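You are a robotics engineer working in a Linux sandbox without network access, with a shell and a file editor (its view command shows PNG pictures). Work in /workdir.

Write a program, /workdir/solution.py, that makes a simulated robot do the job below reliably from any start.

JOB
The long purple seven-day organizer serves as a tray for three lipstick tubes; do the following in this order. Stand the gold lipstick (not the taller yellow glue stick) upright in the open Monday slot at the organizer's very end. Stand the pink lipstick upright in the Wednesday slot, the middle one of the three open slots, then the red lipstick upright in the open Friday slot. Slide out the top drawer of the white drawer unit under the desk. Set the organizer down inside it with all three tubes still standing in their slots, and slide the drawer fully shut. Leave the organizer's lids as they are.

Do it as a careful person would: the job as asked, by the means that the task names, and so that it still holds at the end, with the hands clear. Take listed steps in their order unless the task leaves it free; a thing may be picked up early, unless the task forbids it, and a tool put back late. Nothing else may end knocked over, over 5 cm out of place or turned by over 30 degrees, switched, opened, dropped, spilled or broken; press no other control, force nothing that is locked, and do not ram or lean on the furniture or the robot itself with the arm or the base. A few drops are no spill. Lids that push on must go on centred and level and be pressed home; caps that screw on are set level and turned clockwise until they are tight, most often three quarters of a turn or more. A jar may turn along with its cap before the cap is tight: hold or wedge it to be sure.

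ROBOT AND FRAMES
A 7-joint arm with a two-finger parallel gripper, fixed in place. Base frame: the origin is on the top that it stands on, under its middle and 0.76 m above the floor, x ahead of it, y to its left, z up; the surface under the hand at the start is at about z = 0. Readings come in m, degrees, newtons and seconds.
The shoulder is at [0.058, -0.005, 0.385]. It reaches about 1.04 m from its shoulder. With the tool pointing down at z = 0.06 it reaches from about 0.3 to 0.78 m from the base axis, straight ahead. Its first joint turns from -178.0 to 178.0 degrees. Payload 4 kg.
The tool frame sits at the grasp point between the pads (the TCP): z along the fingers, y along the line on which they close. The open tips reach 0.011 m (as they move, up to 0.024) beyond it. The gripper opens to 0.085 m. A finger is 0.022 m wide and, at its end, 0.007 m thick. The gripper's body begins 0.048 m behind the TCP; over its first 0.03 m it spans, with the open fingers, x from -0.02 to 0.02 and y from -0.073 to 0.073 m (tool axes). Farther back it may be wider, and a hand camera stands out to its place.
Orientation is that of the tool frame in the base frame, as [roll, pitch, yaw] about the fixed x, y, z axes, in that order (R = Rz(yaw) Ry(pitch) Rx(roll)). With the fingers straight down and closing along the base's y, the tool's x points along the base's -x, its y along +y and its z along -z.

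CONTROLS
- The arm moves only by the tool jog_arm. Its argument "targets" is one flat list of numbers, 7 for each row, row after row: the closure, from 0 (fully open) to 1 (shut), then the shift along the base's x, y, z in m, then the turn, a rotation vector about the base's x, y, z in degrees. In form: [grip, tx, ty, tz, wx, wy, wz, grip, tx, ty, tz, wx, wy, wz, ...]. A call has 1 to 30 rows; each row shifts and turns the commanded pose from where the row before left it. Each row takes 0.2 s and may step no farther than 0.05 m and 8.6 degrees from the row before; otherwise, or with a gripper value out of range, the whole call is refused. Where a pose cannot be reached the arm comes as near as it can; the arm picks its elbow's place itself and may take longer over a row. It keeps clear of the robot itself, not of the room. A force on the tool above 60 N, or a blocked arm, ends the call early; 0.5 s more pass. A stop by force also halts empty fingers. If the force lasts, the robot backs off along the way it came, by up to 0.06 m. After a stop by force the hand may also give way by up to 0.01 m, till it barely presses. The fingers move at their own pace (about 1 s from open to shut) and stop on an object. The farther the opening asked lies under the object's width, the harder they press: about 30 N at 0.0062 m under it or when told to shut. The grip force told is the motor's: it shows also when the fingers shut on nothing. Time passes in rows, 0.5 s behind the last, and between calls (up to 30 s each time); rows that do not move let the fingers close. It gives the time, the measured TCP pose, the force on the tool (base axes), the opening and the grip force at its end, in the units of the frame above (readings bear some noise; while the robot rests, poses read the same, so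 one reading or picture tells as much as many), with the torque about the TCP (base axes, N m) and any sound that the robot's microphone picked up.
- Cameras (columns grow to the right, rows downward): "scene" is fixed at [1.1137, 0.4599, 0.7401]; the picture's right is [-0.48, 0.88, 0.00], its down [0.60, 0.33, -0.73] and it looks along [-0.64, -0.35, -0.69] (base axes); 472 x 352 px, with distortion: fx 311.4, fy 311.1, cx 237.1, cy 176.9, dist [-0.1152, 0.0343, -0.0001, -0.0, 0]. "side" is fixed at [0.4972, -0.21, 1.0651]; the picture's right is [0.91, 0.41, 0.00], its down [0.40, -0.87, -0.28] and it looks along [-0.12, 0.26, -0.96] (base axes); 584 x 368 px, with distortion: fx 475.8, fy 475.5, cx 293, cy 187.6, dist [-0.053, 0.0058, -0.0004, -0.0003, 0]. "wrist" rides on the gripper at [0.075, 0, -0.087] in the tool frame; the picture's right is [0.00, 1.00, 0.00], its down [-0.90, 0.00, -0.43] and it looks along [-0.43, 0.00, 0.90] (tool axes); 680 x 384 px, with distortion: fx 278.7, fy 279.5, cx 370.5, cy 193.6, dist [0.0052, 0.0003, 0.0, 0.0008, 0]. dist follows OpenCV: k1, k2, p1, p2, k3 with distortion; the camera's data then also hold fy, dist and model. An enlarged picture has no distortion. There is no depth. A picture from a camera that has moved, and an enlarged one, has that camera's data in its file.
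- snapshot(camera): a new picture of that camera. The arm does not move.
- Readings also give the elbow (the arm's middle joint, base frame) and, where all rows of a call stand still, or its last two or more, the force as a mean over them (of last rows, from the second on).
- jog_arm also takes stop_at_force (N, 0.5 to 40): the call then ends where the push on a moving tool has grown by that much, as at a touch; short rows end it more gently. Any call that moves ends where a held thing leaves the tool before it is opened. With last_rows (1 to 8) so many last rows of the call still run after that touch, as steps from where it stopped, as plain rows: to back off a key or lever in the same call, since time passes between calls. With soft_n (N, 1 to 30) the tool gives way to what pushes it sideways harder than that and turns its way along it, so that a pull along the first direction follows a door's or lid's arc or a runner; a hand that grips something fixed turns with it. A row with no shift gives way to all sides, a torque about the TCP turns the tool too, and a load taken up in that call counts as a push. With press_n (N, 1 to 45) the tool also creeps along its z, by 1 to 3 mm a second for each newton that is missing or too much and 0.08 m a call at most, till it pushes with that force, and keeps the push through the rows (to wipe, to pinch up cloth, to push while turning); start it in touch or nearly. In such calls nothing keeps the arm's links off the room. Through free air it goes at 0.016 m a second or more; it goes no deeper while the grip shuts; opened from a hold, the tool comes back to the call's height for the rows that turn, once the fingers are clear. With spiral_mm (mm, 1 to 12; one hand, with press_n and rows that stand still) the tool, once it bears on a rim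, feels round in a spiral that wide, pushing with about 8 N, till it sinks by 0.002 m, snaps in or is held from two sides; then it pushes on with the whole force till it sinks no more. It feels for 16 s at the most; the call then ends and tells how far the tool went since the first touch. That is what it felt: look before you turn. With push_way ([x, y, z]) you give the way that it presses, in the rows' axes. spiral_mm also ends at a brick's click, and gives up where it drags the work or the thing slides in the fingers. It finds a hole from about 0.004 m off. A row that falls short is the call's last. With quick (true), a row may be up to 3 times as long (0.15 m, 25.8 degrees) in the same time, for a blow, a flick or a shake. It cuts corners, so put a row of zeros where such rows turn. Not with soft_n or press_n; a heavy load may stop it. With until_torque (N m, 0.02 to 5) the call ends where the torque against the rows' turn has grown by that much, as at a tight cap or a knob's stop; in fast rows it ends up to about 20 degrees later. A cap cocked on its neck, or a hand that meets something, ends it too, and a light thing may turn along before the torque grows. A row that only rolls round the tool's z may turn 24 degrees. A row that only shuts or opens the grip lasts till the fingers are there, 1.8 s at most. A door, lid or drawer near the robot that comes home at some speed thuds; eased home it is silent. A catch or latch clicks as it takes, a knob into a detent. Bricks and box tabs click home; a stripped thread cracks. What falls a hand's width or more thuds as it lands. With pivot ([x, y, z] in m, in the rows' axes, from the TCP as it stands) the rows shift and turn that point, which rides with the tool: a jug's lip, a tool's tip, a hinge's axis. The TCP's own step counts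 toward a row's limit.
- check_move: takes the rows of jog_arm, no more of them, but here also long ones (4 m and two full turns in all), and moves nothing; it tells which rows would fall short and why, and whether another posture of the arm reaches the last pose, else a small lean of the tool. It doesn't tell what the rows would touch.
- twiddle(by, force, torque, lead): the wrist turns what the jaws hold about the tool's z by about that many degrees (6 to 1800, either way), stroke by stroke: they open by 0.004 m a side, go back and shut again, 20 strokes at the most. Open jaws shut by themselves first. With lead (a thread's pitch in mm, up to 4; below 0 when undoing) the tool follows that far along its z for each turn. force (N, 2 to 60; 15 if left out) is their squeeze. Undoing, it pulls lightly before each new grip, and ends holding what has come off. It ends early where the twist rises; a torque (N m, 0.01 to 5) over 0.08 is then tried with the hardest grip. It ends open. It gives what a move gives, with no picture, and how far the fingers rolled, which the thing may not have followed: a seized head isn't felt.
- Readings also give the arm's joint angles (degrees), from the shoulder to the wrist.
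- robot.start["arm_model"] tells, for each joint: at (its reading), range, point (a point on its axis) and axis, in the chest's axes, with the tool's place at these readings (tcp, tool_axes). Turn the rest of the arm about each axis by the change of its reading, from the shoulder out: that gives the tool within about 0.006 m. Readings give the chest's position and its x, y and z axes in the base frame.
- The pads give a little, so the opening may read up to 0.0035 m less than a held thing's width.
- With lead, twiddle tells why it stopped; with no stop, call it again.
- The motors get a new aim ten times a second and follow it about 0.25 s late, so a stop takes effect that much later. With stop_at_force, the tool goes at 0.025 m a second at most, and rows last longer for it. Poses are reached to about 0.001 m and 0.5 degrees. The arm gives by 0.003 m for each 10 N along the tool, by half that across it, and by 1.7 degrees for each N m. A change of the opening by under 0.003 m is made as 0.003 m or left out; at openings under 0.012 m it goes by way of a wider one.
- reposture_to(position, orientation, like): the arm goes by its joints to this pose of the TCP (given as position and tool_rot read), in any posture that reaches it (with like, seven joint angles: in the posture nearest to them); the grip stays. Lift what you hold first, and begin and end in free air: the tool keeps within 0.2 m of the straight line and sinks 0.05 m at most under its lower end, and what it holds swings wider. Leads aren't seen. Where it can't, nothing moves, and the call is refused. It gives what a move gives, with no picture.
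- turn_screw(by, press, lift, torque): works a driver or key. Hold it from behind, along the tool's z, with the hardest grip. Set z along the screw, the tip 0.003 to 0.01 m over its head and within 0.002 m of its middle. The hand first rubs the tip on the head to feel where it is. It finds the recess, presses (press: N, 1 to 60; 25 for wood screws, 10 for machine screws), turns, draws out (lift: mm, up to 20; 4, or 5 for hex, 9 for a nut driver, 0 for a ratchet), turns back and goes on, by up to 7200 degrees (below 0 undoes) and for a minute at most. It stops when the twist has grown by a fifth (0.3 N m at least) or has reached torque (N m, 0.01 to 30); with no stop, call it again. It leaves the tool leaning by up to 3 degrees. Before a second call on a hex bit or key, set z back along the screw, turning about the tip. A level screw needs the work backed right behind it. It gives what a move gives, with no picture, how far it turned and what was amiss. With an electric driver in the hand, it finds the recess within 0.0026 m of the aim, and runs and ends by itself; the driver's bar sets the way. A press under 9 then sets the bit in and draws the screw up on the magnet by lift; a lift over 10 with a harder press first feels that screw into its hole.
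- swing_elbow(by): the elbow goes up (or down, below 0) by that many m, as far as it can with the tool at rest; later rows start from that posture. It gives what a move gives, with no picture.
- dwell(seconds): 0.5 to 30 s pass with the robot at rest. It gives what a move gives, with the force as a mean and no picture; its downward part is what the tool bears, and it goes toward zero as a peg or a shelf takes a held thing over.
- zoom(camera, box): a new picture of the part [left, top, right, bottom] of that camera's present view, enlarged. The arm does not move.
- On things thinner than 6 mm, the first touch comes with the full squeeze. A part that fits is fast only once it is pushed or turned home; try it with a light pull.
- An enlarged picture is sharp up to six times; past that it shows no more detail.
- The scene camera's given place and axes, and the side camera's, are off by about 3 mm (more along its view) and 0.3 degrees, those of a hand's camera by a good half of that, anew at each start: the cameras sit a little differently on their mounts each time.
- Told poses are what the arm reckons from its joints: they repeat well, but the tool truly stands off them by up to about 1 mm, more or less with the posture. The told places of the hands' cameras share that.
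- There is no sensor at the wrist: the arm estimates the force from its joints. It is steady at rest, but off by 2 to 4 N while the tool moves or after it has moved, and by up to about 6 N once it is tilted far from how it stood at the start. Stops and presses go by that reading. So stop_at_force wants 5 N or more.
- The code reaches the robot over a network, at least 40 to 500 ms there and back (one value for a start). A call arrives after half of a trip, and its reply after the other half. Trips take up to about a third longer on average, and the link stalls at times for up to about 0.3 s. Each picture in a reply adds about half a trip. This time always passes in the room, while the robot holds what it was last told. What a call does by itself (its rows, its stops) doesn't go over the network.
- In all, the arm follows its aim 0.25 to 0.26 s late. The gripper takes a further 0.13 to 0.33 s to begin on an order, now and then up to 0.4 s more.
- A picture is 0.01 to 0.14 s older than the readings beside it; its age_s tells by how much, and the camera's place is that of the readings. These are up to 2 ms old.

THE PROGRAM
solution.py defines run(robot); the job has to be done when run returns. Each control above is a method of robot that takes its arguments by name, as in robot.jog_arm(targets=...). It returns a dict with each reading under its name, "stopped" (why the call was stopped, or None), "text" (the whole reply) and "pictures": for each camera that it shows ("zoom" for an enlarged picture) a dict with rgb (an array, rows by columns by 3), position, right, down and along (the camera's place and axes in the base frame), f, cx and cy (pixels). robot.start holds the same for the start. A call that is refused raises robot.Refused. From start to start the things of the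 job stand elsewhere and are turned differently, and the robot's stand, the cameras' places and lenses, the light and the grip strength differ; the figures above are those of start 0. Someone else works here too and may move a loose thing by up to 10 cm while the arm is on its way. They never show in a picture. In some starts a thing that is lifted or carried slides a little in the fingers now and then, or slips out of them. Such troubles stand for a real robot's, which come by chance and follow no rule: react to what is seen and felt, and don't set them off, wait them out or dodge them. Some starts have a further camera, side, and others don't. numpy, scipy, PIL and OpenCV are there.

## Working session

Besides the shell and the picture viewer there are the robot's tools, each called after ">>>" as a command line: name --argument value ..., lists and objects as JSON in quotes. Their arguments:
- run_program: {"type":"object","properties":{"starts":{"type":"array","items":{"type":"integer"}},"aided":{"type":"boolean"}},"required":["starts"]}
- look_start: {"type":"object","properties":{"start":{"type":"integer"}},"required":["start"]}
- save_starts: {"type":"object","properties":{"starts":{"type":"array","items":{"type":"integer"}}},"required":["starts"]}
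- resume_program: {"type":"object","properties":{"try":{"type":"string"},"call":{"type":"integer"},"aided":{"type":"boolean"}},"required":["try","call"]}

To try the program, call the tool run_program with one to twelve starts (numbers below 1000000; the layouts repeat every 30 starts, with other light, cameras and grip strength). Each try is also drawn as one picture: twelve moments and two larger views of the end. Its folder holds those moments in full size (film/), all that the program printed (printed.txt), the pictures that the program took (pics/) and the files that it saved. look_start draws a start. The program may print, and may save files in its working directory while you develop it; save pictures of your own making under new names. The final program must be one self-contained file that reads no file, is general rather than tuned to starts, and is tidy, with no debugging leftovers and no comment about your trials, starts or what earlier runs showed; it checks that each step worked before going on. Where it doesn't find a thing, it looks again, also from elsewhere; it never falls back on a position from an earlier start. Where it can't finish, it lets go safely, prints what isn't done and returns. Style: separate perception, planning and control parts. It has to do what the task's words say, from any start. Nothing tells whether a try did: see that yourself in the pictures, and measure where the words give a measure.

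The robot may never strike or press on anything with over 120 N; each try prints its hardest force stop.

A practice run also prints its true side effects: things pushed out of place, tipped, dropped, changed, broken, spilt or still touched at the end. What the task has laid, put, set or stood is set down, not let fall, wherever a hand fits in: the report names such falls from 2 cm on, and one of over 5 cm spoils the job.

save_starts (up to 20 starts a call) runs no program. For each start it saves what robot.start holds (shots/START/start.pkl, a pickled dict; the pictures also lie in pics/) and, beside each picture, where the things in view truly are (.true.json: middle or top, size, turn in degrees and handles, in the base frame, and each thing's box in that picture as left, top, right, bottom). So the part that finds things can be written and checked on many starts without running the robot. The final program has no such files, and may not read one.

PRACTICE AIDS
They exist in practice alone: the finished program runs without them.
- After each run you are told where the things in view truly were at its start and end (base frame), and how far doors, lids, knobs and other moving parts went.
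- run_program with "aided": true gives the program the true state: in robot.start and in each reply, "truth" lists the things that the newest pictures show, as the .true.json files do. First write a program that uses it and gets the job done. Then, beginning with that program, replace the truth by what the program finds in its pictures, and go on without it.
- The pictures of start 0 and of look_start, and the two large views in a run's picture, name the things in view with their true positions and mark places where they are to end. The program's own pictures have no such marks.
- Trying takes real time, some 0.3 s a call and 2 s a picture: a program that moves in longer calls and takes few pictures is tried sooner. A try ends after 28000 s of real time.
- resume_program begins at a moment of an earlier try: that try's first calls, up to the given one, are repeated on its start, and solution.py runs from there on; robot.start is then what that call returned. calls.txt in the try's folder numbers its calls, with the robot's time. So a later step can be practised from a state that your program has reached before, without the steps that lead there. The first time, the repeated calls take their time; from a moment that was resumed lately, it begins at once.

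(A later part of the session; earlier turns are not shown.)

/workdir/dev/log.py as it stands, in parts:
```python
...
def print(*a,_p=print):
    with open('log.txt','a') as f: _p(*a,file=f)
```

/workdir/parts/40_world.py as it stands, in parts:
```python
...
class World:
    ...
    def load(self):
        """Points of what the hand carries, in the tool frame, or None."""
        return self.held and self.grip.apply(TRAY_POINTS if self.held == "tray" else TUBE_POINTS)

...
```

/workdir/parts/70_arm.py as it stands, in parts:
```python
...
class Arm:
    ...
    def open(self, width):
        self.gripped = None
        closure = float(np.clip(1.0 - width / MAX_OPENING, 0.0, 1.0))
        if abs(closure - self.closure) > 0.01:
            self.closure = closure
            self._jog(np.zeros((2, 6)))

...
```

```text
truly, at the start (base frame, m): lipstick middle [0.39, -0.05, 0.033], turned 0.0 degrees; pill organizer Monday cell top [0.535, 0.102, 0.004], turned -28.0 degrees; lipstick middle [0.55, -0.06, 0.033], turned 0.0 degrees; pill organizer Wednesday cell top [0.59, 0.073, 0.004], turned -28.0 degrees; lipstick middle [0.37, 0.04, 0.033], turned 0.0 degrees; pill organizer Friday cell top [0.644, 0.045, 0.004], turned -28.0 degrees; desk top drawer middle [0.665, -0.13, -0.171], slid to 0.0 (shut 0.0, open 0.447); pill organizer middle [0.617, 0.059, 0.01], turned -28.0 degrees; pill organizer monday lid middle [0.551, 0.132, 0.039], turned to 125.0 degrees (shut 0.0, open 125.0); pill organizer wednesday lid middle [0.605, 0.104, 0.039], turned to 125.0 degrees (shut 0.0, open 125.0); pill organizer tuesday lid middle [0.561, 0.085, 0.022], turned to -0.0 degrees (shut 0.0, open 125.0); pill organizer friday lid middle [0.66, 0.075, 0.039], turned to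 125.0 degrees (shut 0.0, open 125.0); pill organizer thursday lid middle [0.616, 0.056, 0.022], turned to -0.0 degrees (shut 0.0, open 125.0); lipstick cap middle [0.37, 0.04, 0.052], turned 0.0 degrees; pill organizer saturday lid middle [0.67, 0.027, 0.022], turned to -0.0 degrees (shut 0.0, open 125.0); lipstick cap middle [0.55, -0.06, 0.052], turned 0.0 degrees
truly, at the end (base frame, m): lipstick middle [0.472, -0.031, -0.169], turned 103.0 degrees; desk top drawer middle [0.665, -0.13, -0.171], slid to 0.0 (shut 0.0, open 0.447); pill organizer middle [0.566, -0.032, -0.196], turned 0.0 degrees; pill organizer wednesday lid middle [0.534, 0.002, -0.167], turned to 125.0 degrees (shut 0.0, open 125.0); pill organizer monday lid middle [0.472, 0.002, -0.167], turned to 125.0 degrees (shut 0.0, open 125.0); pill organizer friday lid middle [0.596, 0.002, -0.167], turned to 125.0 degrees (shut 0.0, open 125.0); lipstick cap middle [0.534, -0.032, -0.151], turned 88.0 degrees; lipstick cap middle [0.472, -0.031, -0.151], turned 103.0 degrees; lipstick cap middle [0.595, -0.03, -0.151], turned 88.0 degrees; eraser middle [0.77, 0.01, 0.006], turned -150.0 degrees; crumpled paper middle [0.819, 0.076, 0.023], turned 40.0 degrees; pill organizer tuesday lid middle [0.504, -0.035, -0.184], turned to -0.0 degrees (shut 0.0, open 125.0); pill organizer thursday lid middle [0.566, -0.035, -0.184], turned to -0.0 degrees (shut 0.0, open 125.0); pill organizer saturday lid middle [0.628, -0.034, -0.184], turned to -0.0 degrees (shut 0.0, open 125.0); pill organizer sunday lid middle [0.659, -0.034, -0.184], turned to -0.0 degrees (shut 0.0, open 125.0); blank coaster middle [0.62, -0.14, 0.003], turned 0.0 degrees
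truly, parts that move: desk top drawer slides from 0 (shut) to 447 (open) mm: 0 at the start, 0 to 299.8 on the way, 0 at the end; pill organizer monday lid turns from 0 (shut) to 125 (open) degrees: 125 at the start, 125 to 125 on the way, 125 at the end; pill organizer wednesday lid turns from 0 (shut) to 125 (open) degrees: 125 at the start, 125 to 125 on the way, 125 at the end; pill organizer tuesday lid turns from 0 (shut) to 125 (open) degrees: -0 at the start, -0 to -0 on the way, -0 at the end; pill organizer friday lid turns from 0 (shut) to 125 (open) degrees: 125 at the start, 125 to 125 on the way, 125 at the end; pill organizer thursday lid turns from 0 (shut) to 125 (open) degrees: -0 at the start, -0 to -0 on the way, -0 at the end; pill organizer saturday lid turns from 0 (shut) to 125 (open) degrees: -0 at the start, -0 to -0 on the way, -0 at the end; seal embosser lever turns from 0 (shut) to 7 (open) degrees: -0 at the start, -0 to -0 on the way, -0 at the end
The job is done.

start 1215: the program ran to its end; ended at 378 s after 204 calls; force stops 0; side effects: none; picture: runs/054_start1215/film.png
truly, at the start (base frame, m): lipstick middle [0.44, -0.05, 0.033], turned 0.0 degrees; pill organizer Monday cell top [0.759, 0.059, 0.004], turned 167.0 degrees; pill organizer Wednesday cell top [0.698, 0.073, 0.004], turned 167.0 degrees; lipstick middle [0.42, 0.04, 0.033], turned 0.0 degrees; pill organizer Friday cell top [0.638, 0.087, 0.004], turned 167.0 degrees; desk top drawer middle [0.715, -0.13, -0.171], slid to 0.0 (shut 0.0, open 0.447); pill organizer middle [0.668, 0.08, 0.01], turned 167.0 degrees; lipstick cap middle [0.42, 0.04, 0.052], turned 0.0 degrees
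truly, at the end (base frame, m): desk top drawer middle [0.715, -0.13, -0.171], slid to 0.0 (shut 0.0, open 0.447); pill organizer middle [0.615, -0.031, -0.196], turned -180.0 degrees; lipstick cap middle [0.647, -0.031, -0.151], turned 103.0 degrees; eraser middle [0.82, 0.01, 0.006], turned -150.0 degrees; crumpled paper middle [0.869, 0.076, 0.023], turned 40.0 degrees; pill organizer saturday lid middle [0.553, -0.029, -0.184], turned to -0.0 degrees (shut 0.0, open 125.0); pill organizer thursday lid middle [0.615, -0.028, -0.184], turned to 0.0 degrees (shut 0.0, open 125.0); pill organizer sunday lid middle [0.522, -0.029, -0.184], turned to -0.0 degrees (shut 0.0, open 125.0); lipstick cap middle [0.71, -0.03, -0.151], turned 89.0 degrees; pill organizer tuesday lid middle [0.677, -0.028, -0.184], turned to -0.0 degrees (shut 0.0, open 125.0); pill organizer friday lid middle [0.585, -0.065, -0.167], turned to 125.0 degrees (shut 0.0, open 125.0); pill organizer wednesday lid middle [0.647, -0.065, -0.167], turned to 125.0 degrees (shut 0.0, open 125.0); pill organizer monday lid middle [0.709, -0.065, -0.167], turned to 125.0 degrees (shut 0.0, open 125.0); blank coaster middle [0.67, -0.14, 0.003], turned 0.0 degrees; seal embosser lever middle [0.53, -0.168, 0.046], turned to -0.0 degrees (shut 0.0, open 7.0); crumpled paper middle [0.95, 0.08, 0.023], turned 0.0 degrees
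truly, parts that move: desk top drawer slides from 0 (shut) to 447 (open) mm: 0 at the start, 0 to 300.3 on the way, 0 at the end; pill organizer sunday lid turns from 0 (shut) to 125 (open) degrees: -0 at the start, -0 to -0 on the way, -0 at the end; pill organizer friday lid turns from 0 (shut) to 125 (open) degrees: 125 at the start, 125 to 125 on the way, 125 at the end; pill organizer saturday lid turns from 0 (shut) to 125 (open) degrees: -0 at the start, -0 to -0 on the way, -0 at the end; pill organizer thursday lid turns from 0 (shut) to 125 (open) degrees: -0 at the start, -0 to 0.1 on the way, 0 at the end; pill organizer wednesday lid turns from 0 (shut) to 125 (open) degrees: 125 at the start, 125 to 125 on the way, 125 at the end; pill organizer tuesday lid turns from 0 (shut) to 125 (open) degrees: -0 at the start, -0 to -0 on the way, -0 at the end; pill organizer monday lid turns from 0 (shut) to 125 (open) degrees: 125 at the start, 125 to 125 on the way, 125 at the end
The job is done.

start 1220: the program ran to its end; ended at 376 s after 206 calls; force stops 0; side effects: none; picture: runs/054_start1220/film.png
truly, at the start (base frame, m): lipstick middle [0.49, -0.05, 0.033], turned 0.0 degrees; pill organizer Monday cell top [0.711, -0.057, 0.004], turned 82.0 degrees; lipstick middle [0.65, -0.06, 0.033], turned 0.0 degrees; pill organizer Wednesday cell top [0.72, 0.004, 0.004], turned 82.0 degrees; lipstick middle [0.47, 0.04, 0.033], turned 0.0 degrees; pill organizer Friday cell top [0.728, 0.066, 0.004], turned 82.0 degrees; desk top drawer middle [0.765, -0.13, -0.171], slid to 0.0 (shut 0.0, open 0.447); pill organizer middle [0.724, 0.035, 0.01], turned 82.0 degrees; lipstick cap middle [0.47, 0.04, 0.052], turned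 0.0 degrees; lipstick cap middle [0.49, -0.05, 0.052], turned 0.0 degrees; lipstick cap middle [0.65, -0.06, 0.052], turned 0.0 degrees; pill organizer wednesday lid middle [0.686, 0.009, 0.039], turned to 125.0 degrees (shut 0.0, open 125.0); pill organizer friday lid middle [0.695, 0.071, 0.039], turned to 125.0 degrees (shut 0.0, open 125.0); pill organizer monday lid middle [0.677, -0.052, 0.039], turned to 125.0 degrees (shut 0.0, open 125.0); badge press lever middle [0.43, -0.207, 0.117], turned to -0.0 degrees (shut 0.0, open 21.0); pill organizer thursday lid middle [0.727, 0.035, 0.022], turned to -0.0 degrees (shut 0.0, open 125.0)
truly, at the end (base frame, m): lipstick middle [0.571, -0.03, -0.169], turned -96.0 degrees; lipstick middle [0.695, -0.03, -0.169], turned -96.0 degrees; desk top drawer middle [0.765, -0.13, -0.171], slid to -0.0 (shut 0.0, open 0.447); pill organizer middle [0.665, -0.03, -0.196], turned 0.0 degrees; pill organizer wednesday lid middle [0.634, 0.003, -0.167], turned to 125.0 degrees (shut 0.0, open 125.0); pill organizer monday lid middle [0.572, 0.003, -0.167], turned to 123.4 degrees (shut 0.0, open 125.0); pill organizer friday lid middle [0.696, 0.004, -0.167], turned to 125.0 degrees (shut 0.0, open 125.0); lipstick cap middle [0.634, -0.031, -0.151], turned -96.0 degrees; lipstick cap middle [0.571, -0.03, -0.151], turned -96.0 degrees; lipstick cap middle [0.695, -0.03, -0.151], turned -96.0 degrees; eraser middle [0.87, 0.01, 0.006], turned -150.0 degrees; crumpled paper middle [0.919, 0.076, 0.023], turned 40.0 degrees; pill organizer tuesday lid middle [0.603, -0.034, -0.184], turned to -0.0 degrees (shut 0.0, open 125.0); pill organizer thursday lid middle [0.665, -0.033, -0.184], turned to 0.0 degrees (shut 0.0,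 open 125.0); pill organizer saturday lid middle [0.727, -0.033, -0.184], turned to -0.0 degrees (shut 0.0, open 125.0); pill organizer sunday lid middle [0.758, -0.033, -0.184], turned to -0.0 degrees (shut 0.0, open 125.0)
truly, parts that move: desk top drawer slides from 0 (shut) to 447 (open) mm: 0 at the start, 0 to 300 on the way, -0 at the end; pill organizer wednesday lid turns from 0 (shut) to 125 (open) degrees: 125 at the start, 125 to 125 on the way, 125 at the end; pill organizer friday lid turns from 0 (shut) to 125 (open) degrees: 125 at the start, 125 to 125 on the way, 125 at the end; pill organizer monday lid turns from 0 (shut) to 125 (open) degrees: 125 at the start, 123.3 to 125 on the way, 123.4 at the end; badge press lever turns from 0 (shut) to 21 (open) degrees: -0 at the start, -0 to -0 on the way, -0 at the end; pill organizer thursday lid turns from 0 (shut) to 125 (open) degrees: -0 at the start, -0 to 0.1 on the way, 0 at the end; seal embosser lever turns from 0 (shut) to 7 (open) degrees: -0 at the start, -0 to -0 on the way, -0 at the end; pill organizer sunday lid turns from 0 (shut) to 125 (open) degrees: -0 at the start, -0 to -0 on the way, -0 at the end
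The job is done.

start 1226: the program ran to its end; ended at 347 s after 219 calls; force stops 0; side effects: none; picture: runs/054_start1226/film.png
truly, at the start (base frame, m): lipstick middle [0.44, -0.05, 0.033], turned 0.0 degrees; pill organizer Monday cell top [0.534, 0.115, 0.004], turned -30.0 degrees; lipstick middle [0.6, -0.06, 0.033], turned 0.0 degrees; pill organizer Wednesday cell top [0.587, 0.084, 0.004], turned -30.0 degrees; lipstick middle [0.42, 0.04, 0.033], turned 0.0 degrees; pill organizer Friday cell top [0.641, 0.052, 0.004], turned -30.0 degrees; desk top drawer middle [0.715, -0.13, -0.171], slid to 0.0 (shut 0.0, open 0.447); pill organizer middle [0.614, 0.068, 0.01], turned -30.0 degrees; pill organizer monday lid middle [0.551, 0.144, 0.039], turned to 125.0 degrees (shut 0.0, open 125.0); lipstick cap middle [0.42, 0.04, 0.052], turned 0.0 degrees; pill organizer wednesday lid middle [0.604, 0.113, 0.039], turned to 125.0 degrees (shut 0.0, open 125.0); pill organizer tuesday lid middle [0.559, 0.097, 0.022], turned to -0.0 degrees (shut 0.0, open 125.0)
truly, at the end (base frame, m): desk top drawer middle [0.715, -0.13, -0.171], slid to 0.0 (shut 0.0, open 0.447); pill organizer middle [0.615, -0.032, -0.196], turned 0.0 degrees; pill organizer wednesday lid middle [0.584, 0.002, -0.167], turned to 125.0 degrees (shut 0.0, open 125.0); pill organizer monday lid middle [0.522, 0.002, -0.167], turned to 125.0 degrees (shut 0.0, open 125.0); pill organizer friday lid middle [0.646, 0.002, -0.167], turned to 125.0 degrees (shut 0.0, open 125.0); lipstick cap middle [0.587, -0.031, -0.151], turned 91.0 degrees; lipstick cap middle [0.521, -0.031, -0.151], turned 91.0 degrees; lipstick cap middle [0.647, -0.031, -0.151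], turned 91.0 degrees; eraser middle [0.82, 0.01, 0.006], turned -150.0 degrees; crumpled paper middle [0.869, 0.076, 0.023], turned 40.0 degrees; pill organizer tuesday lid middle [0.553, -0.035, -0.184], turned to -0.0 degrees (shut 0.0, open 125.0); pill organizer thursday lid middle [0.615, -0.035, -0.184], turned to -0.0 degrees (shut 0.0, open 125.0); pill organizer saturday lid middle [0.677, -0.034, -0.184], turned to -0.0 degrees (shut 0.0, open 125.0); pill organizer sunday lid middle [0.708, -0.034, -0.184], turned to -0.0 degrees (shut 0.0, open 125.0); blank coaster middle [0.67, -0.14, 0.003], turned 0.0 degrees; seal embosser lever middle [0.53, -0.168, 0.046], turned to -0.0 degrees (shut 0.0, open 7.0)
truly, parts that move: desk top drawer slides from 0 (shut) to 447 (open) mm: 0 at the start, 0 to 301 on the way, 0 at the end; pill organizer monday lid turns from 0 (shut) to 125 (open) degrees: 125 at the start, 125 to 125 on the way, 125 at the end; pill organizer wednesday lid turns from 0 (shut) to 125 (open) degrees: 125 at the start, 125 to 125 on the way, 125 at the end; pill organizer tuesday lid turns from 0 (shut) to 125 (open) degrees: -0 at the start, -0 to -0 on the way, -0 at the end; pill organizer friday lid turns from 0 (shut) to 125 (open) degrees: 125 at the start, 125 to 125 on the way, 125 at the end; pill organizer thursday lid turns from 0 (shut) to 125 (open) degrees: -0 at the start, -0 to -0 on the way, -0 at the end; badge press lever turns from 0 (shut) to 21 (open) degrees: -0 at the start, -0 to -0 on the way, -0 at the end; seal embosser lever turns from 0 (shut) to 7 (open) degrees: -0 at the start, -0 to -0 on the way, -0 at the end
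The job is done.

start 1202: the program ran to its end; ended at 346 s after 205 calls; force stops 0; side effects: none; picture: runs/054_start1202/film.png
truly, at the start (base frame, m): lipstick middle [0.44, -0.05, 0.033], turned 0.0 degrees; pill organizer Monday cell top [0.502, 0.074, 0.004], turned 7.0 degrees; lipstick middle [0.6, -0.06, 0.033], turned 0.0 degrees; pill organizer Wednesday cell top [0.563, 0.082, 0.004], turned 7.0 degrees; lipstick middle [0.42, 0.04, 0.033], turned 0.0 degrees; pill organizer Friday cell top [0.625, 0.09, 0.004], turned 7.0 degrees; desk top drawer middle [0.715, -0.13, -0.171], slid to 0.0 (shut 0.0, open 0.447); pill organizer middle [0.594, 0.086, 0.01], turned 7.0 degrees; badge press lever middle [0.38, -0.207, 0.117], turned to -0.0 degrees (shut 0.0, open 21.0); badge press middle [0.38, -0.25, 0.07], turned 180.0 degrees; seal embosser lever middle [0.53, -0.168, 0.046], turned to -0.0 degrees (shut 0.0, open 7.0); jewelry cleaner lid middle [0.359, -0.48, 0.094], turned to -0.0 degrees (shut 0.0, open 105.0); seal embosser middle [0.53, -0.19, 0.02], turned 180.0 degrees; heat press start button middle [0.575, -0.338, 0.017], slid to -0.0 (shut 0.0, open 0.002); silver ring middle [0.42, -0.365, 0.004], turned -180.0 degrees; jewelry cleaner start button middle [0.325, -0.406, 0.042], slid to -0.0 (shut 0.0, open 0.002)
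truly, at the end (base frame, m): desk top drawer middle [0.715, -0.13, -0.171], slid to 0.0 (shut 0.0, open 0.447); pill organizer middle [0.616, -0.032, -0.196], turned 0.0 degrees; pill organizer wednesday lid middle [0.585, 0.002, -0.167], turned to 125.0 degrees (shut 0.0, open 125.0); pill organizer monday lid middle [0.523, 0.001, -0.167], turned to 125.0 degrees (shut 0.0, open 125.0); pill organizer friday lid middle [0.647, 0.002, -0.167], turned to 125.0 degrees (shut 0.0, open 125.0); lipstick cap middle [0.581, -0.03, -0.151], turned 83.0 degrees; lipstick cap middle [0.522, -0.031, -0.151], turned 83.0 degrees; lipstick cap middle [0.649, -0.032, -0.151], turned 83.0 degrees; eraser middle [0.82, 0.01, 0.006], turned -150.0 degrees; crumpled paper middle [0.869, 0.076, 0.023], turned 40.0 degrees; pill organizer tuesday lid middle [0.554, -0.036, -0.184], turned to -0.0 degrees (shut 0.0, open 125.0); pill organizer thursday lid middle [0.616, -0.035, -0.184], turned to -0.0 degrees (shut 0.0, open 125.0); pill organizer saturday lid middle [0.678, -0.035, -0.184], turned to -0.0 degrees (shut 0.0, open 125.0); pill organizer sunday lid middle [0.709, -0.035, -0.184], turned to -0.0 degrees (shut 0.0, open 125.0); blank coaster middle [0.67, -0.14, 0.003], turned 0.0 degrees; seal embosser lever middle [0.53, -0.168, 0.046], turned to -0.0 degrees (shut 0.0, open 7.0)
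truly, parts that move: desk top drawer slides from 0 (shut) to 447 (open) mm: 0 at the start, 0 to 300.8 on the way, 0 at the end; badge press lever turns from 0 (shut) to 21 (open) degrees: -0 at the start, -0 to -0 on the way, -0 at the end; seal embosser lever turns from 0 (shut) to 7 (open) degrees: -0 at the start, -0 to -0 on the way, -0 at the end; jewelry cleaner lid turns from 0 (shut) to 105 (open) degrees: -0 at the start, -0 to -0 on the way, -0 at the end; heat press start button slides from 0 (shut) to 2 (open) mm: -0 at the start, -0 to -0 on the way, -0 at the end; jewelry cleaner start button slides from 0 (shut) to 2 (open) mm: -0 at the start, -0 to -0 on the way, -0 at the end; pill organizer monday lid turns from 0 (shut) to 125 (open) degrees: 125 at the start, 125 to 125 on the way, 125 at the end; pill organizer wednesday lid turns from 0 (shut) to 125 (open) degrees: 125 at the start, 125 to 125 on the way, 125 at the end
The job is done.

start 1208: the program ran to its end; ended at 381 s after 204 calls; force stops 0; side effects: none; picture: runs/054_start1208/film.png
truly, at the start (base frame, m): lipstick middle [0.44, -0.05, 0.033], turned 0.0 degrees; pill organizer Monday cell top [0.519, 0.097, 0.004], turned -82.0 degrees; lipstick middle [0.6, -0.06, 0.033], turned 0.0 degrees; pill organizer Wednesday cell top [0.528, 0.036, 0.004], turned -82.0 degrees; lipstick middle [0.42, 0.04, 0.033], turned 0.0 degrees; pill organizer Friday cell top [0.538, -0.026, 0.004], turned -82.0 degrees; desk top drawer middle [0.715, -0.13, -0.171], slid to 0.0 (shut 0.0, open 0.447); pill organizer middle [0.533, 0.005, 0.01], turned -82.0 degrees; lipstick cap middle [0.42, 0.04, 0.052], turned 0.0 degrees; pill organizer monday lid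 middle [0.553, 0.102, 0.039], turned to 125.0 degrees (shut 0.0, open 125.0); pill organizer tuesday lid middle [0.521, 0.066, 0.022], turned to -0.0 degrees (shut 0.0, open 125.0); lipstick cap middle [0.44, -0.05, 0.052], turned 0.0 degrees; pill organizer wednesday lid middle [0.562, 0.041, 0.039], turned to 125.0 degrees (shut 0.0, open 125.0); pill organizer thursday lid middle [0.53, 0.005, 0.022], turned to -0.0 degrees (shut 0.0, open 125.0); pill organizer friday lid middle [0.571, -0.021, 0.039], turned to 125.0 degrees (shut 0.0, open 125.0); pill organizer saturday lid middle [0.539, -0.057, 0.022], turned to -0.0 degrees (shut 0.0, open 125.0)
truly, at the end (base frame, m): lipstick middle [0.524, -0.029, -0.169], turned 96.0 degrees; lipstick middle [0.645, -0.031, -0.169], turned 96.0 degrees; desk top drawer middle [0.715, -0.13, -0.171], slid to 0.0 (shut 0.0, open 0.447); pill organizer middle [0.614, -0.031, -0.196], turned 0.0 degrees; pill organizer wednesday lid middle [0.583, 0.003, -0.167], turned to 125.0 degrees (shut 0.0, open 125.0); pill organizer monday lid middle [0.521, 0.003, -0.167], turned to 125.0 degrees (shut 0.0, open 125.0); pill organizer friday lid middle [0.645, 0.003, -0.167], turned to 125.0 degrees (shut 0.0, open 125.0); lipstick cap middle [0.582, -0.03, -0.151], turned 156.0 degrees; lipstick cap middle [0.524, -0.029, -0.151], turned 97.0 degrees; lipstick cap middle [0.645, -0.031, -0.151], turned 96.0 degrees; eraser middle [0.82, 0.01, 0.006], turned -150.0 degrees; crumpled paper middle [0.869, 0.076, 0.023], turned 40.0 degrees; pill organizer tuesday lid middle [0.552, -0.034, -0.184], turned to -0.0 degrees (shut 0.0, open 125.0); pill organizer thursday lid middle [0.614, -0.034, -0.184], turned to 0.0 degrees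 (shut 0.0, open 125.0); pill organizer saturday lid middle [0.676, -0.034, -0.184], turned to -0.0 degrees (shut 0.0, open 125.0); pill organizer sunday lid middle [0.707, -0.034, -0.184], turned to -0.0 degrees (shut 0.0, open 125.0)
truly, parts that move: desk top drawer slides from 0 (shut) to 447 (open) mm: 0 at the start, 0 to 301.1 on the way, 0 at the end; pill organizer monday lid turns from 0 (shut) to 125 (open) degrees: 125 at the start, 125 to 125 on the way, 125 at the end; pill organizer tuesday lid turns from 0 (shut) to 125 (open) degrees: -0 at the start, -0 to -0 on the way, -0 at the end; pill organizer wednesday lid turns from 0 (shut) to 125 (open) degrees: 125 at the start, 125 to 125 on the way, 125 at the end; pill organizer thursday lid turns from 0 (shut) to 125 (open) degrees: -0 at the start, -0 to 0.1 on the way, 0 at the end; pill organizer friday lid turns from 0 (shut) to 125 (open) degrees: 125 at the start, 125 to 125 on the way, 125 at the end; pill organizer saturday lid turns from 0 (shut) to 125 (open) degrees: -0 at the start, -0 to -0 on the way, -0 at the end; badge press lever turns from 0 (shut) to 21 (open) degrees: -0 at the start, -0 to -0 on the way, -0 at the end
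The job is done.

start 1223: the program ran to its end; ended at 338 s after 205 calls; force stops 0; side effects: none; picture: runs/054_start1223/film.png
truly, at the start (base frame, m): lipstick middle [0.49, -0.05, 0.033], turned 0.0 degrees; pill organizer Monday cell top [0.551, 0.104, 0.004], turned -1.0 degrees; lipstick middle [0.65, -0.06, 0.033], turned 0.0 degrees; pill organizer Wednesday cell top [0.613, 0.103, 0.004], turned -1.0 degrees; lipstick middle [0.47, 0.04, 0.033], turned 0.0 degrees; pill organizer Friday cell top [0.675, 0.103, 0.004], turned -1.0 degrees; desk top drawer middle [0.765, -0.13, -0.171], slid to 0.0 (shut 0.0, open 0.447); pill organizer middle [0.644, 0.103, 0.01], turned -1.0 degrees; badge press lever middle [0.43, -0.207, 0.117], turned to -0.0 degrees (shut 0.0, open 21.0); badge press middle [0.43, -0.25, 0.07], turned 180.0 degrees; seal embosser lever middle [0.58, -0.168, 0.046], turned to -0.0 degrees (shut 0.0, open 7.0); seal embosser middle [0.58, -0.19, 0.02], turned 180.0 degrees; heat press start button middle [0.625, -0.338, 0.017], slid to -0.0 (shut 0.0, open 0.002); jewelry cleaner lid middle [0.409, -0.48, 0.094], turned to -0.0 degrees (shut 0.0, open 105.0); silver ring middle [0.47, -0.365, 0.004], turned -180.0 degrees; heat press platen middle [0.67, -0.443, 0.059], turned to -0.0 degrees (shut 0.0, open 80.0)
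truly, at the end (base frame, m): lipstick middle [0.571, -0.031, -0.169], turned 91.0 degrees; desk top drawer middle [0.765, -0.13, -0.171], slid to 0.0 (shut 0.0, open 0.447); pill organizer middle [0.664, -0.032, -0.196], turned 0.0 degrees; pill organizer wednesday lid middle [0.633, 0.002, -0.167], turned to 125.0 degrees (shut 0.0, open 125.0); pill organizer monday lid middle [0.571, 0.002, -0.167], turned to 125.0 degrees (shut 0.0, open 125.0); pill organizer friday lid middle [0.695, 0.002, -0.167], turned to 125.0 degrees (shut 0.0, open 125.0); lipstick cap middle [0.63, -0.03, -0.151], turned 91.0 degrees; lipstick cap middle [0.571, -0.031, -0.151], turned 91.0 degrees; lipstick cap middle [0.695, -0.031, -0.151], turned 91.0 degrees; eraser middle [0.87, 0.01, 0.006], turned -150.0 degrees; crumpled paper middle [0.919, 0.076, 0.023], turned 40.0 degrees; pill organizer tuesday lid middle [0.602, -0.035, -0.184], turned to -0.0 degrees (shut 0.0, open 125.0); pill organizer thursday lid middle [0.664, -0.035, -0.184], turned to 0.0 degrees (shut 0.0, open 125.0); pill organizer saturday lid middle [0.726, -0.035, -0.184], turned to -0.0 degrees (shut 0.0, open 125.0); pill organizer sunday lid middle [0.757, -0.034, -0.184], turned to -0.0 degrees (shut 0.0, open 125.0); blank coaster middle [0.72, -0.14, 0.003], turned 0.0 degrees
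truly, parts that move: desk top drawer slides from 0 (shut) to 447 (open) mm: 0 at the start, 0 to 300.7 on the way, 0 at the end; badge press lever turns from 0 (shut) to 21 (open) degrees: -0 at the start, -0 to -0 on the way, -0 at the end; seal embosser lever turns from 0 (shut) to 7 (open) degrees: -0 at the start, -0 to -0 on the way, -0 at the end; heat press start button slides from 0 (shut) to 2 (open) mm: -0 at the start, -0 to -0 on the way, -0 at the end; jewelry cleaner lid turns from 0 (shut) to 105 (open) degrees: -0 at the start, -0 to -0 on the way, -0 at the end; heat press platen turns from 0 (shut) to 80 (open) degrees: -0 at the start, -0 to -0 on the way, -0 at the end; jewelry cleaner start button slides from 0 (shut) to 2 (open) mm: -0 at the start, -0 to -0 on the way, -0 at the end; pill organizer monday lid turns from 0 (shut) to 125 (open) degrees: 125 at the start, 125 to 125 on the way, 125 at the end
The job is done.

start 1228: the program ran to its end; ended at 373 s after 204 calls; force stops 0; side effects: none; picture: runs/054_start1228/film.png
truly, at the start (base frame, m): lipstick middle [0.44, -0.05, 0.033], turned 0.0 degrees; pill organizer Monday cell top [0.709, 0.126, 0.004], turned -142.0 degrees; lipstick middle [0.6, -0.06, 0.033], turned 0.0 degrees; pill organizer Wednesday cell top [0.66, 0.088, 0.004], turned -142.0 degrees; lipstick middle [0.42, 0.04, 0.033], turned 0.0 degrees; pill organizer Friday cell top [0.612, 0.05, 0.004], turned -142.0 degrees; desk top drawer middle [0.715, -0.13, -0.171], slid to 0.0 (shut 0.0, open 0.447); pill organizer middle [0.636, 0.069, 0.01], turned -142.0 degrees; badge press lever middle [0.38, -0.207, 0.117], turned to -0.0 degrees (shut 0.0, open 21.0); seal embosser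 lever middle [0.53, -0.168, 0.046], turned to -0.0 degrees (shut 0.0, open 7.0); badge press middle [0.38, -0.25, 0.07], turned 180.0 degrees; seal embosser middle [0.53, -0.19, 0.02], turned 180.0 degrees; lipstick cap middle [0.44, -0.05, 0.052], turned 0.0 degrees; lipstick cap middle [0.6, -0.06, 0.052], turned 0.0 degrees; heat press start button middle [0.575, -0.338, 0.017], slid to -0.0 (shut 0.0, open 0.002); silver ring middle [0.42, -0.365, 0.004], turned -180.0 degrees
truly, at the end (base frame, m): desk top drawer middle [0.715, -0.13, -0.171], slid to 0.0 (shut 0.0, open 0.447); pill organizer middle [0.614, -0.031, -0.196], turned 180.0 degrees; lipstick cap middle [0.583, -0.032, -0.151], turned -83.0 degrees; lipstick cap middle [0.646, -0.032, -0.151], turned -68.0 degrees; eraser middle [0.82, 0.01, 0.006], turned -150.0 degrees; pill organizer saturday lid middle [0.552, -0.028, -0.184], turned to -0.0 degrees (shut 0.0, open 125.0); crumpled paper middle [0.869, 0.076, 0.023], turned 40.0 degrees; pill organizer thursday lid middle [0.614, -0.028, -0.184], turned to -0.0 degrees (shut 0.0, open 125.0); pill organizer sunday lid middle [0.521, -0.028, -0.184], turned to -0.0 degrees (shut 0.0, open 125.0); lipstick cap middle [0.707, -0.032, -0.151], turned -83.0 degrees; pill organizer tuesday lid middle [0.676, -0.028, -0.184], turned to -0.0 degrees (shut 0.0, open 125.0); pill organizer friday lid middle [0.583, -0.065, -0.167], turned to 125.0 degrees (shut 0.0, open 125.0); pill organizer wednesday lid middle [0.645, -0.065, -0.167], turned to 125.0 degrees (shut 0.0, open 125.0); pill organizer monday lid middle [0.707, -0.065, -0.167], turned to 125.0 degrees (shut 0.0, open 125.0); blank coaster middle [0.67, -0.14, 0.003], turned 0.0 degrees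; seal embosser lever middle [0.53, -0.168, 0.046], turned to -0.0 degrees (shut 0.0, open 7.0)
truly, parts that move: desk top drawer slides from 0 (shut) to 447 (open) mm: 0 at the start, 0 to 300.8 on the way, 0 at the end; badge press lever turns from 0 (shut) to 21 (open) degrees: -0 at the start, -0 to -0 on the way, -0 at the end; seal embosser lever turns from 0 (shut) to 7 (open) degrees: -0 at the start, -0 to -0 on the way, -0 at the end; heat press start button slides from 0 (shut) to 2 (open) mm: -0 at the start, -0 to -0 on the way, -0 at the end; pill organizer friday lid turns from 0 (shut) to 125 (open) degrees: 125 at the start, 125 to 125 on the way, 125 at the end; pill organizer thursday lid turns from 0 (shut) to 125 (open) degrees: -0 at the start, -0 to -0 on the way, -0 at the end; pill organizer wednesday lid turns from 0 (shut) to 125 (open) degrees: 125 at the start, 125 to 125 on the way, 125 at the end; pill organizer saturday lid turns from 0 (shut) to 125 (open) degrees: -0 at the start, -0 to -0 on the way, -0 at the end
The job is done.

start 1200: the program ran to its end; ended at 345 s after 205 calls; force stops 0; side effects: none; picture: runs/054_start1200/film.png
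truly, at the start (base frame, m): lipstick middle [0.39, -0.05, 0.033], turned 0.0 degrees; pill organizer Monday cell top [0.525, 0.034, 0.004], turned 24.0 degrees; lipstick middle [0.55, -0.06, 0.033], turned 0.0 degrees; pill organizer Wednesday cell top [0.582, 0.059, 0.004], turned 24.0 degrees; lipstick middle [0.37, 0.04, 0.033], turned 0.0 degrees; pill organizer Friday cell top [0.638, 0.085, 0.004], turned 24.0 degrees; desk top drawer middle [0.665, -0.13, -0.171], slid to 0.0 (shut 0.0, open 0.447); pill organizer middle [0.61, 0.072, 0.01], turned 24.0 degrees; pill organizer friday lid middle [0.624, 0.116, 0.039], turned to 125.0 degrees (shut 0.0, open 125.0); pill organizer wednesday lid middle [0.568, 0.09, 0.039], turned to 125.0 degrees (shut 0.0, open 125.0); pill organizer monday lid middle [0.511, 0.065, 0.039], turned to 125.0 degrees (shut 0.0, open 125.0); pill organizer thursday lid middle [0.611, 0.069, 0.022], turned to -0.0 degrees (shut 0.0, open 125.0); pill organizer saturday lid middle [0.668, 0.095, 0.022], turned to -0.0 degrees (shut 0.0, open 125.0); pill organizer sunday lid middle [0.696, 0.107, 0.022], turned to -0.0 degrees (shut 0.0, open 125.0); pill organizer tuesday lid middle [0.555, 0.044, 0.022], turned to -0.0 degrees (shut 0.0, open 125.0); lipstick cap middle [0.37, 0.04, 0.052], turned 0.0 degrees
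truly, at the end (base frame, m): desk top drawer middle [0.665, -0.13, -0.171], slid to -0.0 (shut 0.0, open 0.447); pill organizer middle [0.565, -0.03, -0.196], turned 0.0 degrees; pill organizer wednesday lid middle [0.534, 0.004, -0.167], turned to 125.0 degrees (shut 0.0, open 125.0); pill organizer monday lid middle [0.472, 0.003, -0.167], turned to 125.0 degrees (shut 0.0, open 125.0); pill organizer friday lid middle [0.596, 0.004, -0.167], turned to 125.0 degrees (shut 0.0, open 125.0); lipstick cap middle [0.536, -0.03, -0.151], turned -84.0 degrees; lipstick cap middle [0.474, -0.032, -0.151], turned -144.0 degrees; lipstick cap middle [0.597, -0.03, -0.151], turned -54.0 degrees; eraser middle [0.77, 0.01, 0.006], turned -150.0 degrees; crumpled paper middle [0.819, 0.076, 0.023], turned 40.0 degrees; pill organizer tuesday lid middle [0.503, -0.034, -0.184], turned to -0.0 degrees (shut 0.0, open 125.0); pill organizer thursday lid middle [0.565, -0.033, -0.184], turned to -0.0 degrees (shut 0.0, open 125.0); pill organizer saturday lid middle [0.627, -0.033, -0.184], turned to -0.0 degrees (shut 0.0, open 125.0); pill organizer sunday lid middle [0.658, -0.033, -0.184], turned to -0.0 degrees (shut 0.0, open 125.0); blank coaster middle [0.62, -0.14, 0.003], turned 0.0 degrees; seal embosser lever middle [0.48, -0.168, 0.046], turned to -0.0 degrees (shut 0.0, open 7.0)
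truly, parts that move: desk top drawer slides from 0 (shut) to 447 (open) mm: 0 at the start, 0 to 299.8 on the way, -0 at the end; pill organizer friday lid turns from 0 (shut) to 125 (open) degrees: 125 at the start, 125 to 125 on the way, 125 at the end; pill organizer wednesday lid turns from 0 (shut) to 125 (open) degrees: 125 at the start, 125 to 125 on the way, 125 at the end; pill organizer monday lid turns from 0 (shut) to 125 (open) degrees: 125 at the start, 125 to 125 on the way, 125 at the end; pill organizer thursday lid turns from 0 (shut) to 125 (open) degrees: -0 at the start, -0 to -0 on the way, -0 at the end; pill organizer saturday lid turns from 0 (shut) to 125 (open) degrees: -0 at the start, -0 to -0 on the way, -0 at the end; pill organizer sunday lid turns from 0 (shut) to 125 (open) degrees: -0 at the start, -0 to -0 on the way, -0 at the end; pill organizer tuesday lid turns from 0 (shut) to 125 (open) degrees: -0 at the start, -0 to -0 on the way, -0 at the end
The job is done.
```

```bash
cd /workdir && md5sum solution.py old/solution_054.py && ls runs/054_start1221 && for s in 1217 1221 1206 1212 1215 1220 1226 1202 1208 1223 1228 1200; do echo "$s: $(cat runs/054_start$s/printed.txt | tr '\n' '|') pics $(ls runs/054_start$s/pics | wc -l)"; done; head -c 1500 runs/054_start1221/calls.txt; ls runs/054_start1221/film; ls runs/054_start1221/pics | tail -30
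```

```text
adc0fad1550e3b93b0d36c483abd36af  solution.py
adc0fad1550e3b93b0d36c483abd36af  old/solution_054.py
calls.txt
film
film.png
pics
printed.txt
solution.py
1217: The job is done.| pics 88
1221: The job is done.| pics 120
1206: The job is done.| pics 88
1212: The job is done.| pics 88
1215: The job is done.| pics 88
1220: The job is done.| pics 88
1226: The job is done.| pics 96
1202: The job is done.| pics 88
1208: The job is done.| pics 88
1223: The job is done.| pics 88
1228: The job is done.| pics 88
1200: The job is done.| pics 88
1 0.1 s snapshot
2 1.3 s jog_arm
3 3.4 s jog_arm
4 6.3 s jog_arm
5 11.3 s reposture_to
6 13.4 s jog_arm
7 15.1 s jog_arm
8 16.2 s jog_arm
9 16.4 s snapshot
10 18.8 s jog_arm
11 19.0 s snapshot
12 21.4 s jog_arm
13 21.6 s snapshot
14 24.3 s snapshot
15 24.6 s snapshot
16 25.0 s check_move
17 27.8 s jog_arm
18 29.9 s jog_arm
19 30.1 s snapshot
20 30.8 s check_move
21 34.7 s jog_arm
22 34.9 s snapshot
23 37.0 s check_move
24 38.8 s jog_arm
25 40.4 s jog_arm
26 42.7 s jog_arm
27 44.3 s jog_arm
28 44.5 s snapshot
29 46.0 s jog_arm
30 49.1 s jog_arm
31 51.6 s jog_arm
32 53.5 s jog_arm
33 53.6 s snapshot
34 54.2 s check_move
35 56.4 s jog_arm
36 60.3 s jog_arm
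37 62.2 s jog_arm
38 62.4 s snapshot
39 65.0 s jog_arm
40 65.2 s snapshot
41 67.3 s jog_arm
42 70.8 s jog_arm
43 71.0 s snapshot
44 73.4 s jog_arm
45 74.9 s jog_arm
46 77.0 s jog_arm
47 77.2 s snapshot
48 79.0 s jog_arm
49 79.2 s check_move
50 80.3 s jog_arm
51 82.3 s jog_arm
52 82.5 s snapshot
53 83.1 s check_move
54 84.2 s jog_arm
55 86.0 s jog_arm
56 86.2 s snapshot
57 86.5 s zoom
58 86.8 s check_move
59 90.2 s jog_arm
60 90.3 s snapshot
61 90.7 s zoom
62 93.8 s check_move
63 95.2 s jog_arm
64 97.2 s jog_arm
65 98.7 s jog_arm
66 98.9 s snapshot
67 100.4 s jog_arm
68 103.5 s jog_arm
69 105.7 s jog_arm
70 107.6 s jog_arm
71 107.9 s snapshot
72 108.4 s check_move
73 110.2 s jog_arm
74 113.5 s jog_arm
75 113.7 s snapshot
76 116.3 s jog_arm
77 116.6 s snapshot
78 118.5 s jog_arm
79 122.2 s jog_arm
80 122.4 s snapshot
81 124.5 s 00_0s.png
01_19s.png
02_43s.png
03_67s.png
04_90s.png
05_113s.png
06_137s.png
07_172s.png
08_218s.png
09_272s.png
10_337s.png
11_411s.png
170_wrist.json
170_wrist.png
187_wrist.json
187_wrist.png
204_wrist.json
204_wrist.png
207_wrist.json
207_wrist.png
217_wrist.json
217_wrist.png
221_wrist.json
221_wrist.png
222_zoom.json
222_zoom.png
225_wrist.json
225_wrist.png
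227_zoom.json
227_zoom.png
232_wrist.json
232_wrist.png
238_wrist.json
238_wrist.png
241_wrist.json
241_wrist.png
249_wrist.json
249_wrist.png
266_wrist.json
266_wrist.png
283_wrist.json
283_wrist.png
```

View /workdir/runs/054_start1221/film.png

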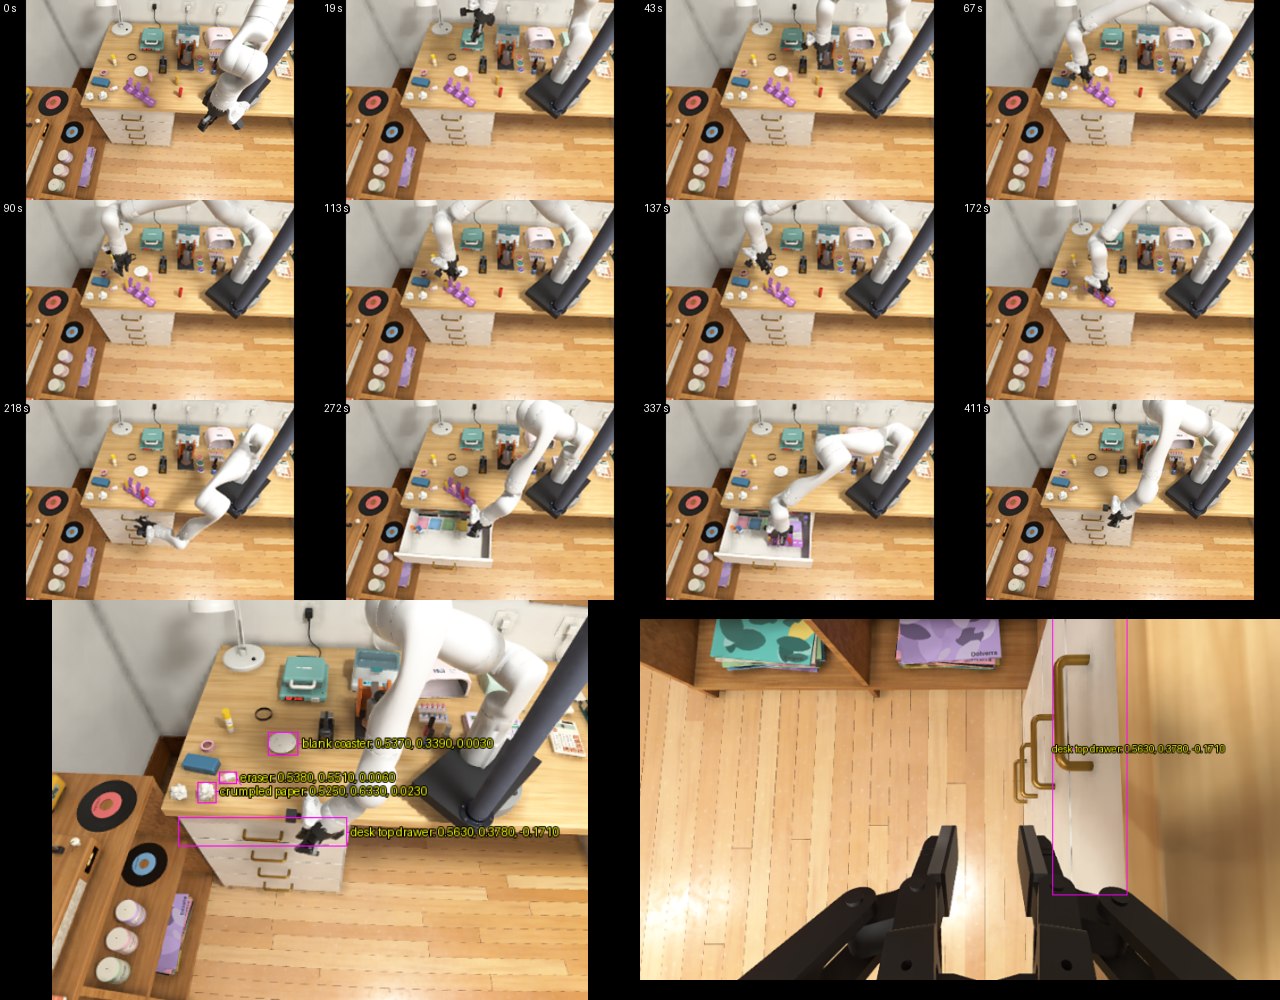

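```bash
cd /workdir && cat > dev/endview.py <<'E'
import sys,glob,json,numpy as np,cv2
from PIL import Image,ImageDraw
run=sys.argv[1]; tiles=[]
for d in sorted(glob.glob(f'runs/{run}_start*')):
    best=None
    for f in sorted(glob.glob(d+'/pics/*_wrist.json')):
        c=json.load(open(f)); im=np.array(Image.open(f[:-5]+'.png').convert('RGB'))
        l=np.log(im.astype(float)+8); m=(l[...,0]-l[...,1]>0.3)&(l[...,2]-l[...,1]>0.28)
        if c['position'][2]<0.11 and m.sum()>2500: best=(f,im,m)
    f,im,m=best
    n,lab,st,ce=cv2.connectedComponentsWithStats(cv2.dilate(m.astype(np.uint8),np.ones((9,9))))
    k=1+np.argmax(st[1:,4]); u,v=ce[k].astype(int)
    t=Image.fromarray(im).crop((u-165,v-85,u+165,v+85)).resize((495,255),Image.LANCZOS)
    ImageDraw.Draw(t).text((4,4),d.split('start')[1]+' '+f.split('/')[-1],fill=(0,0,255)); tiles.append(t)
W=Image.new('RGB',(495*3,255*((len(tiles)+2)//3)))
for i,t in enumerate(tiles): W.paste(t,(495*(i%3),255*(i//3)))
W.save(f'/tmp/end_{run}.png')
E
python3 dev/endview.py 054; for s in 1221 1226; do echo $s; grep -n zoom runs/054_start$s/calls.txt | tr '\n' ';'; echo; done
```

```text
1221
57:57 86.5 s zoom;61:61 90.7 s zoom;94:94 137.1 s zoom;98:98 141.2 s zoom;131:131 187.1 s zoom;135:135 191.2 s zoom;188:188 299.4 s zoom;192:192 303.5 s zoom;
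1226
```

View /tmp/end_054.png

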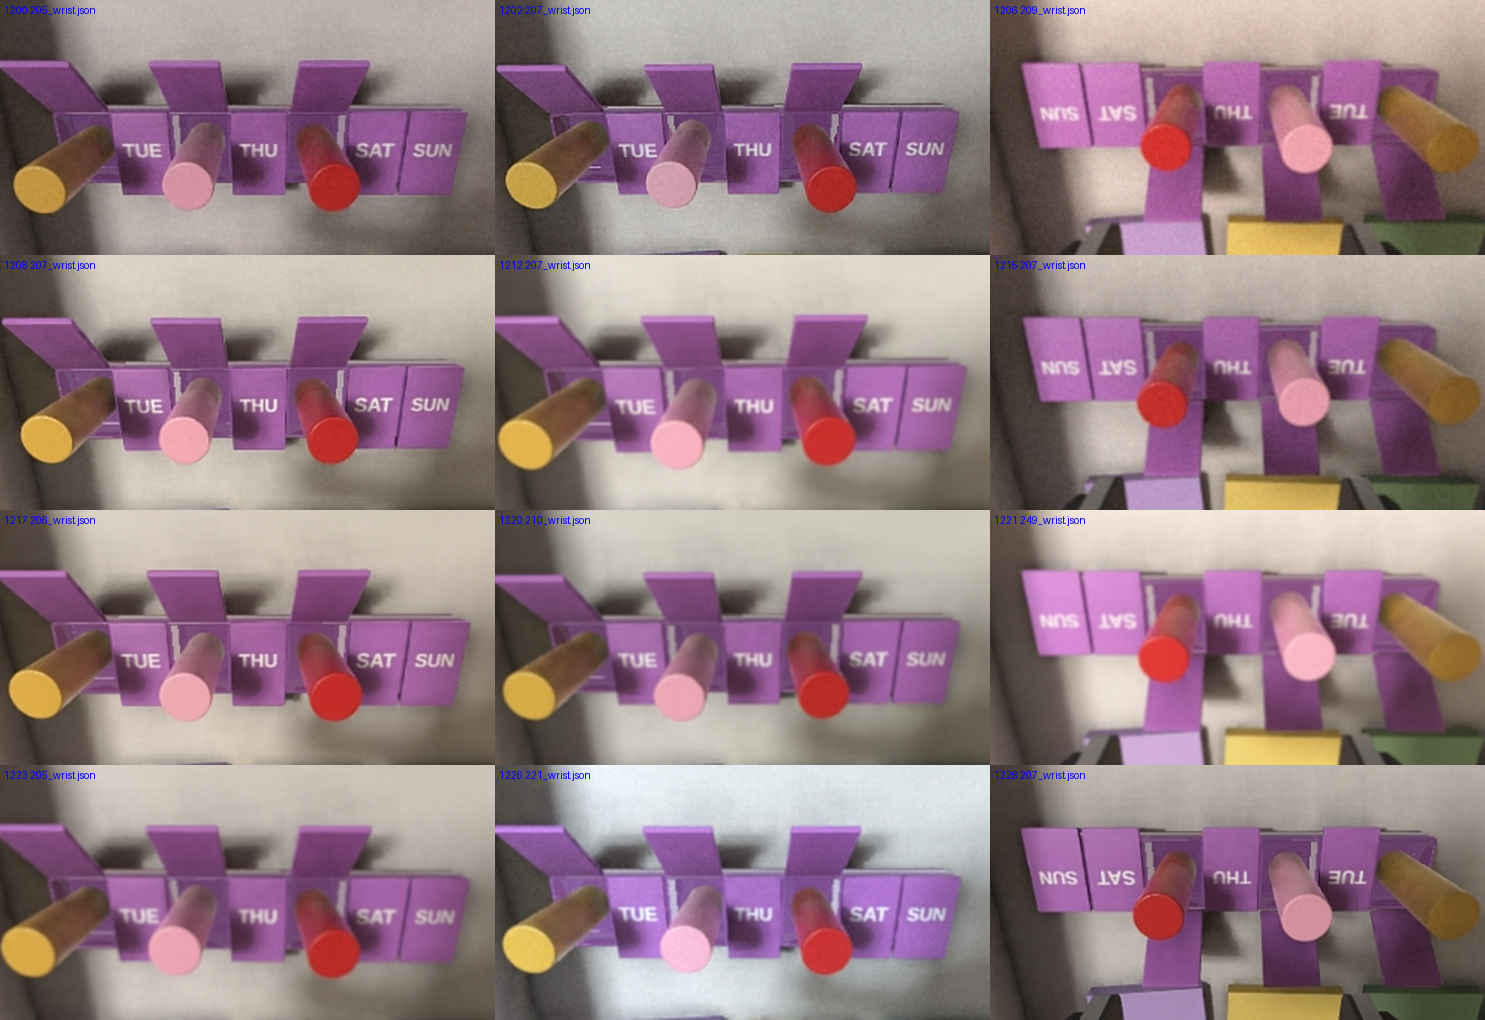

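```bash
cd /workdir && diff <(awk '{print $4}' runs/054_start1202/calls.txt) <(awk '{print $4}' runs/054_start1226/calls.txt); python3 - <<'P'
import glob,json
for f in sorted(glob.glob('/workdir/runs/054_start1226/pics/*_wrist.json')):
    c=json.load(open(f)); print(f.split('/')[-1][:3],[round(x,3) for x in c['position']],end=' | ')
P
```

```text
14a15,26
> jog_arm
> jog_arm
> jog_arm
> reposture_to
> jog_arm
> jog_arm
> snapshot
> jog_arm
> snapshot
> jog_arm
> snapshot
> snapshot
26a39
> jog_arm
33a47
> jog_arm
000 [0.324, 0.368, 0.393] | 011 [0.556, 0.163, 0.45] | 013 [0.559, -0.039, 0.451] | 015 [0.369, 0.042, 0.451] | 025 [0.565, 0.161, 0.45] | 027 [0.567, -0.041, 0.451] | 030 [0.377, 0.041, 0.451] | 036 [0.647, 0.124, 0.237] | 040 [0.656, 0.025, 0.239] | 048 [0.512, -0.046, 0.205] | 054 [0.514, -0.05, 0.186] | 060 [0.569, 0.18, 0.24] | 063 [0.569, 0.181, 0.185] | 067 [0.57, 0.18, 0.15] | 072 [0.57, 0.18, 0.181] | 077 [0.645, 0.123, 0.241] | 084 [0.672, -0.057, 0.206] | 090 [0.674, -0.059, 0.185] | 095 [0.623, 0.149, 0.241] | 097 [0.622, 0.15, 0.186] | 101 [0.623, 0.15, 0.15] | 105 [0.623, 0.149, 0.181] | 111 [0.646, 0.124, 0.24] | 117 [0.498, 0.043, 0.205] | 123 [0.493, 0.041, 0.186] | 129 [0.677, 0.118, 0.24] | 131 [0.676, 0.119, 0.184] | 135 [0.678, 0.118, 0.149] | 139 [0.678, 0.118, 0.179] | 145 [0.645, 0.125, 0.242] | 148 [0.64, 0.325, 0.24] | 152 [0.592, 0.26, 0.181] | 169 [0.595, 0.368, 0.141] | 187 [0.595, 0.523, 0.141] | 189 [0.593, 0.274, 0.142] | 199 [0.646, 0.125, 0.241] | 204 [0.677, 0.028, 0.202] | 210 [0.677, 0.028, 0.142] | 214 [0.689, 0.266, -0.065] | 221 [0.615, 0.333, 0.034] | 238 [0.594, 0.357, 0.141] | 256 [0.593, 0.221, 0.141] | 
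```

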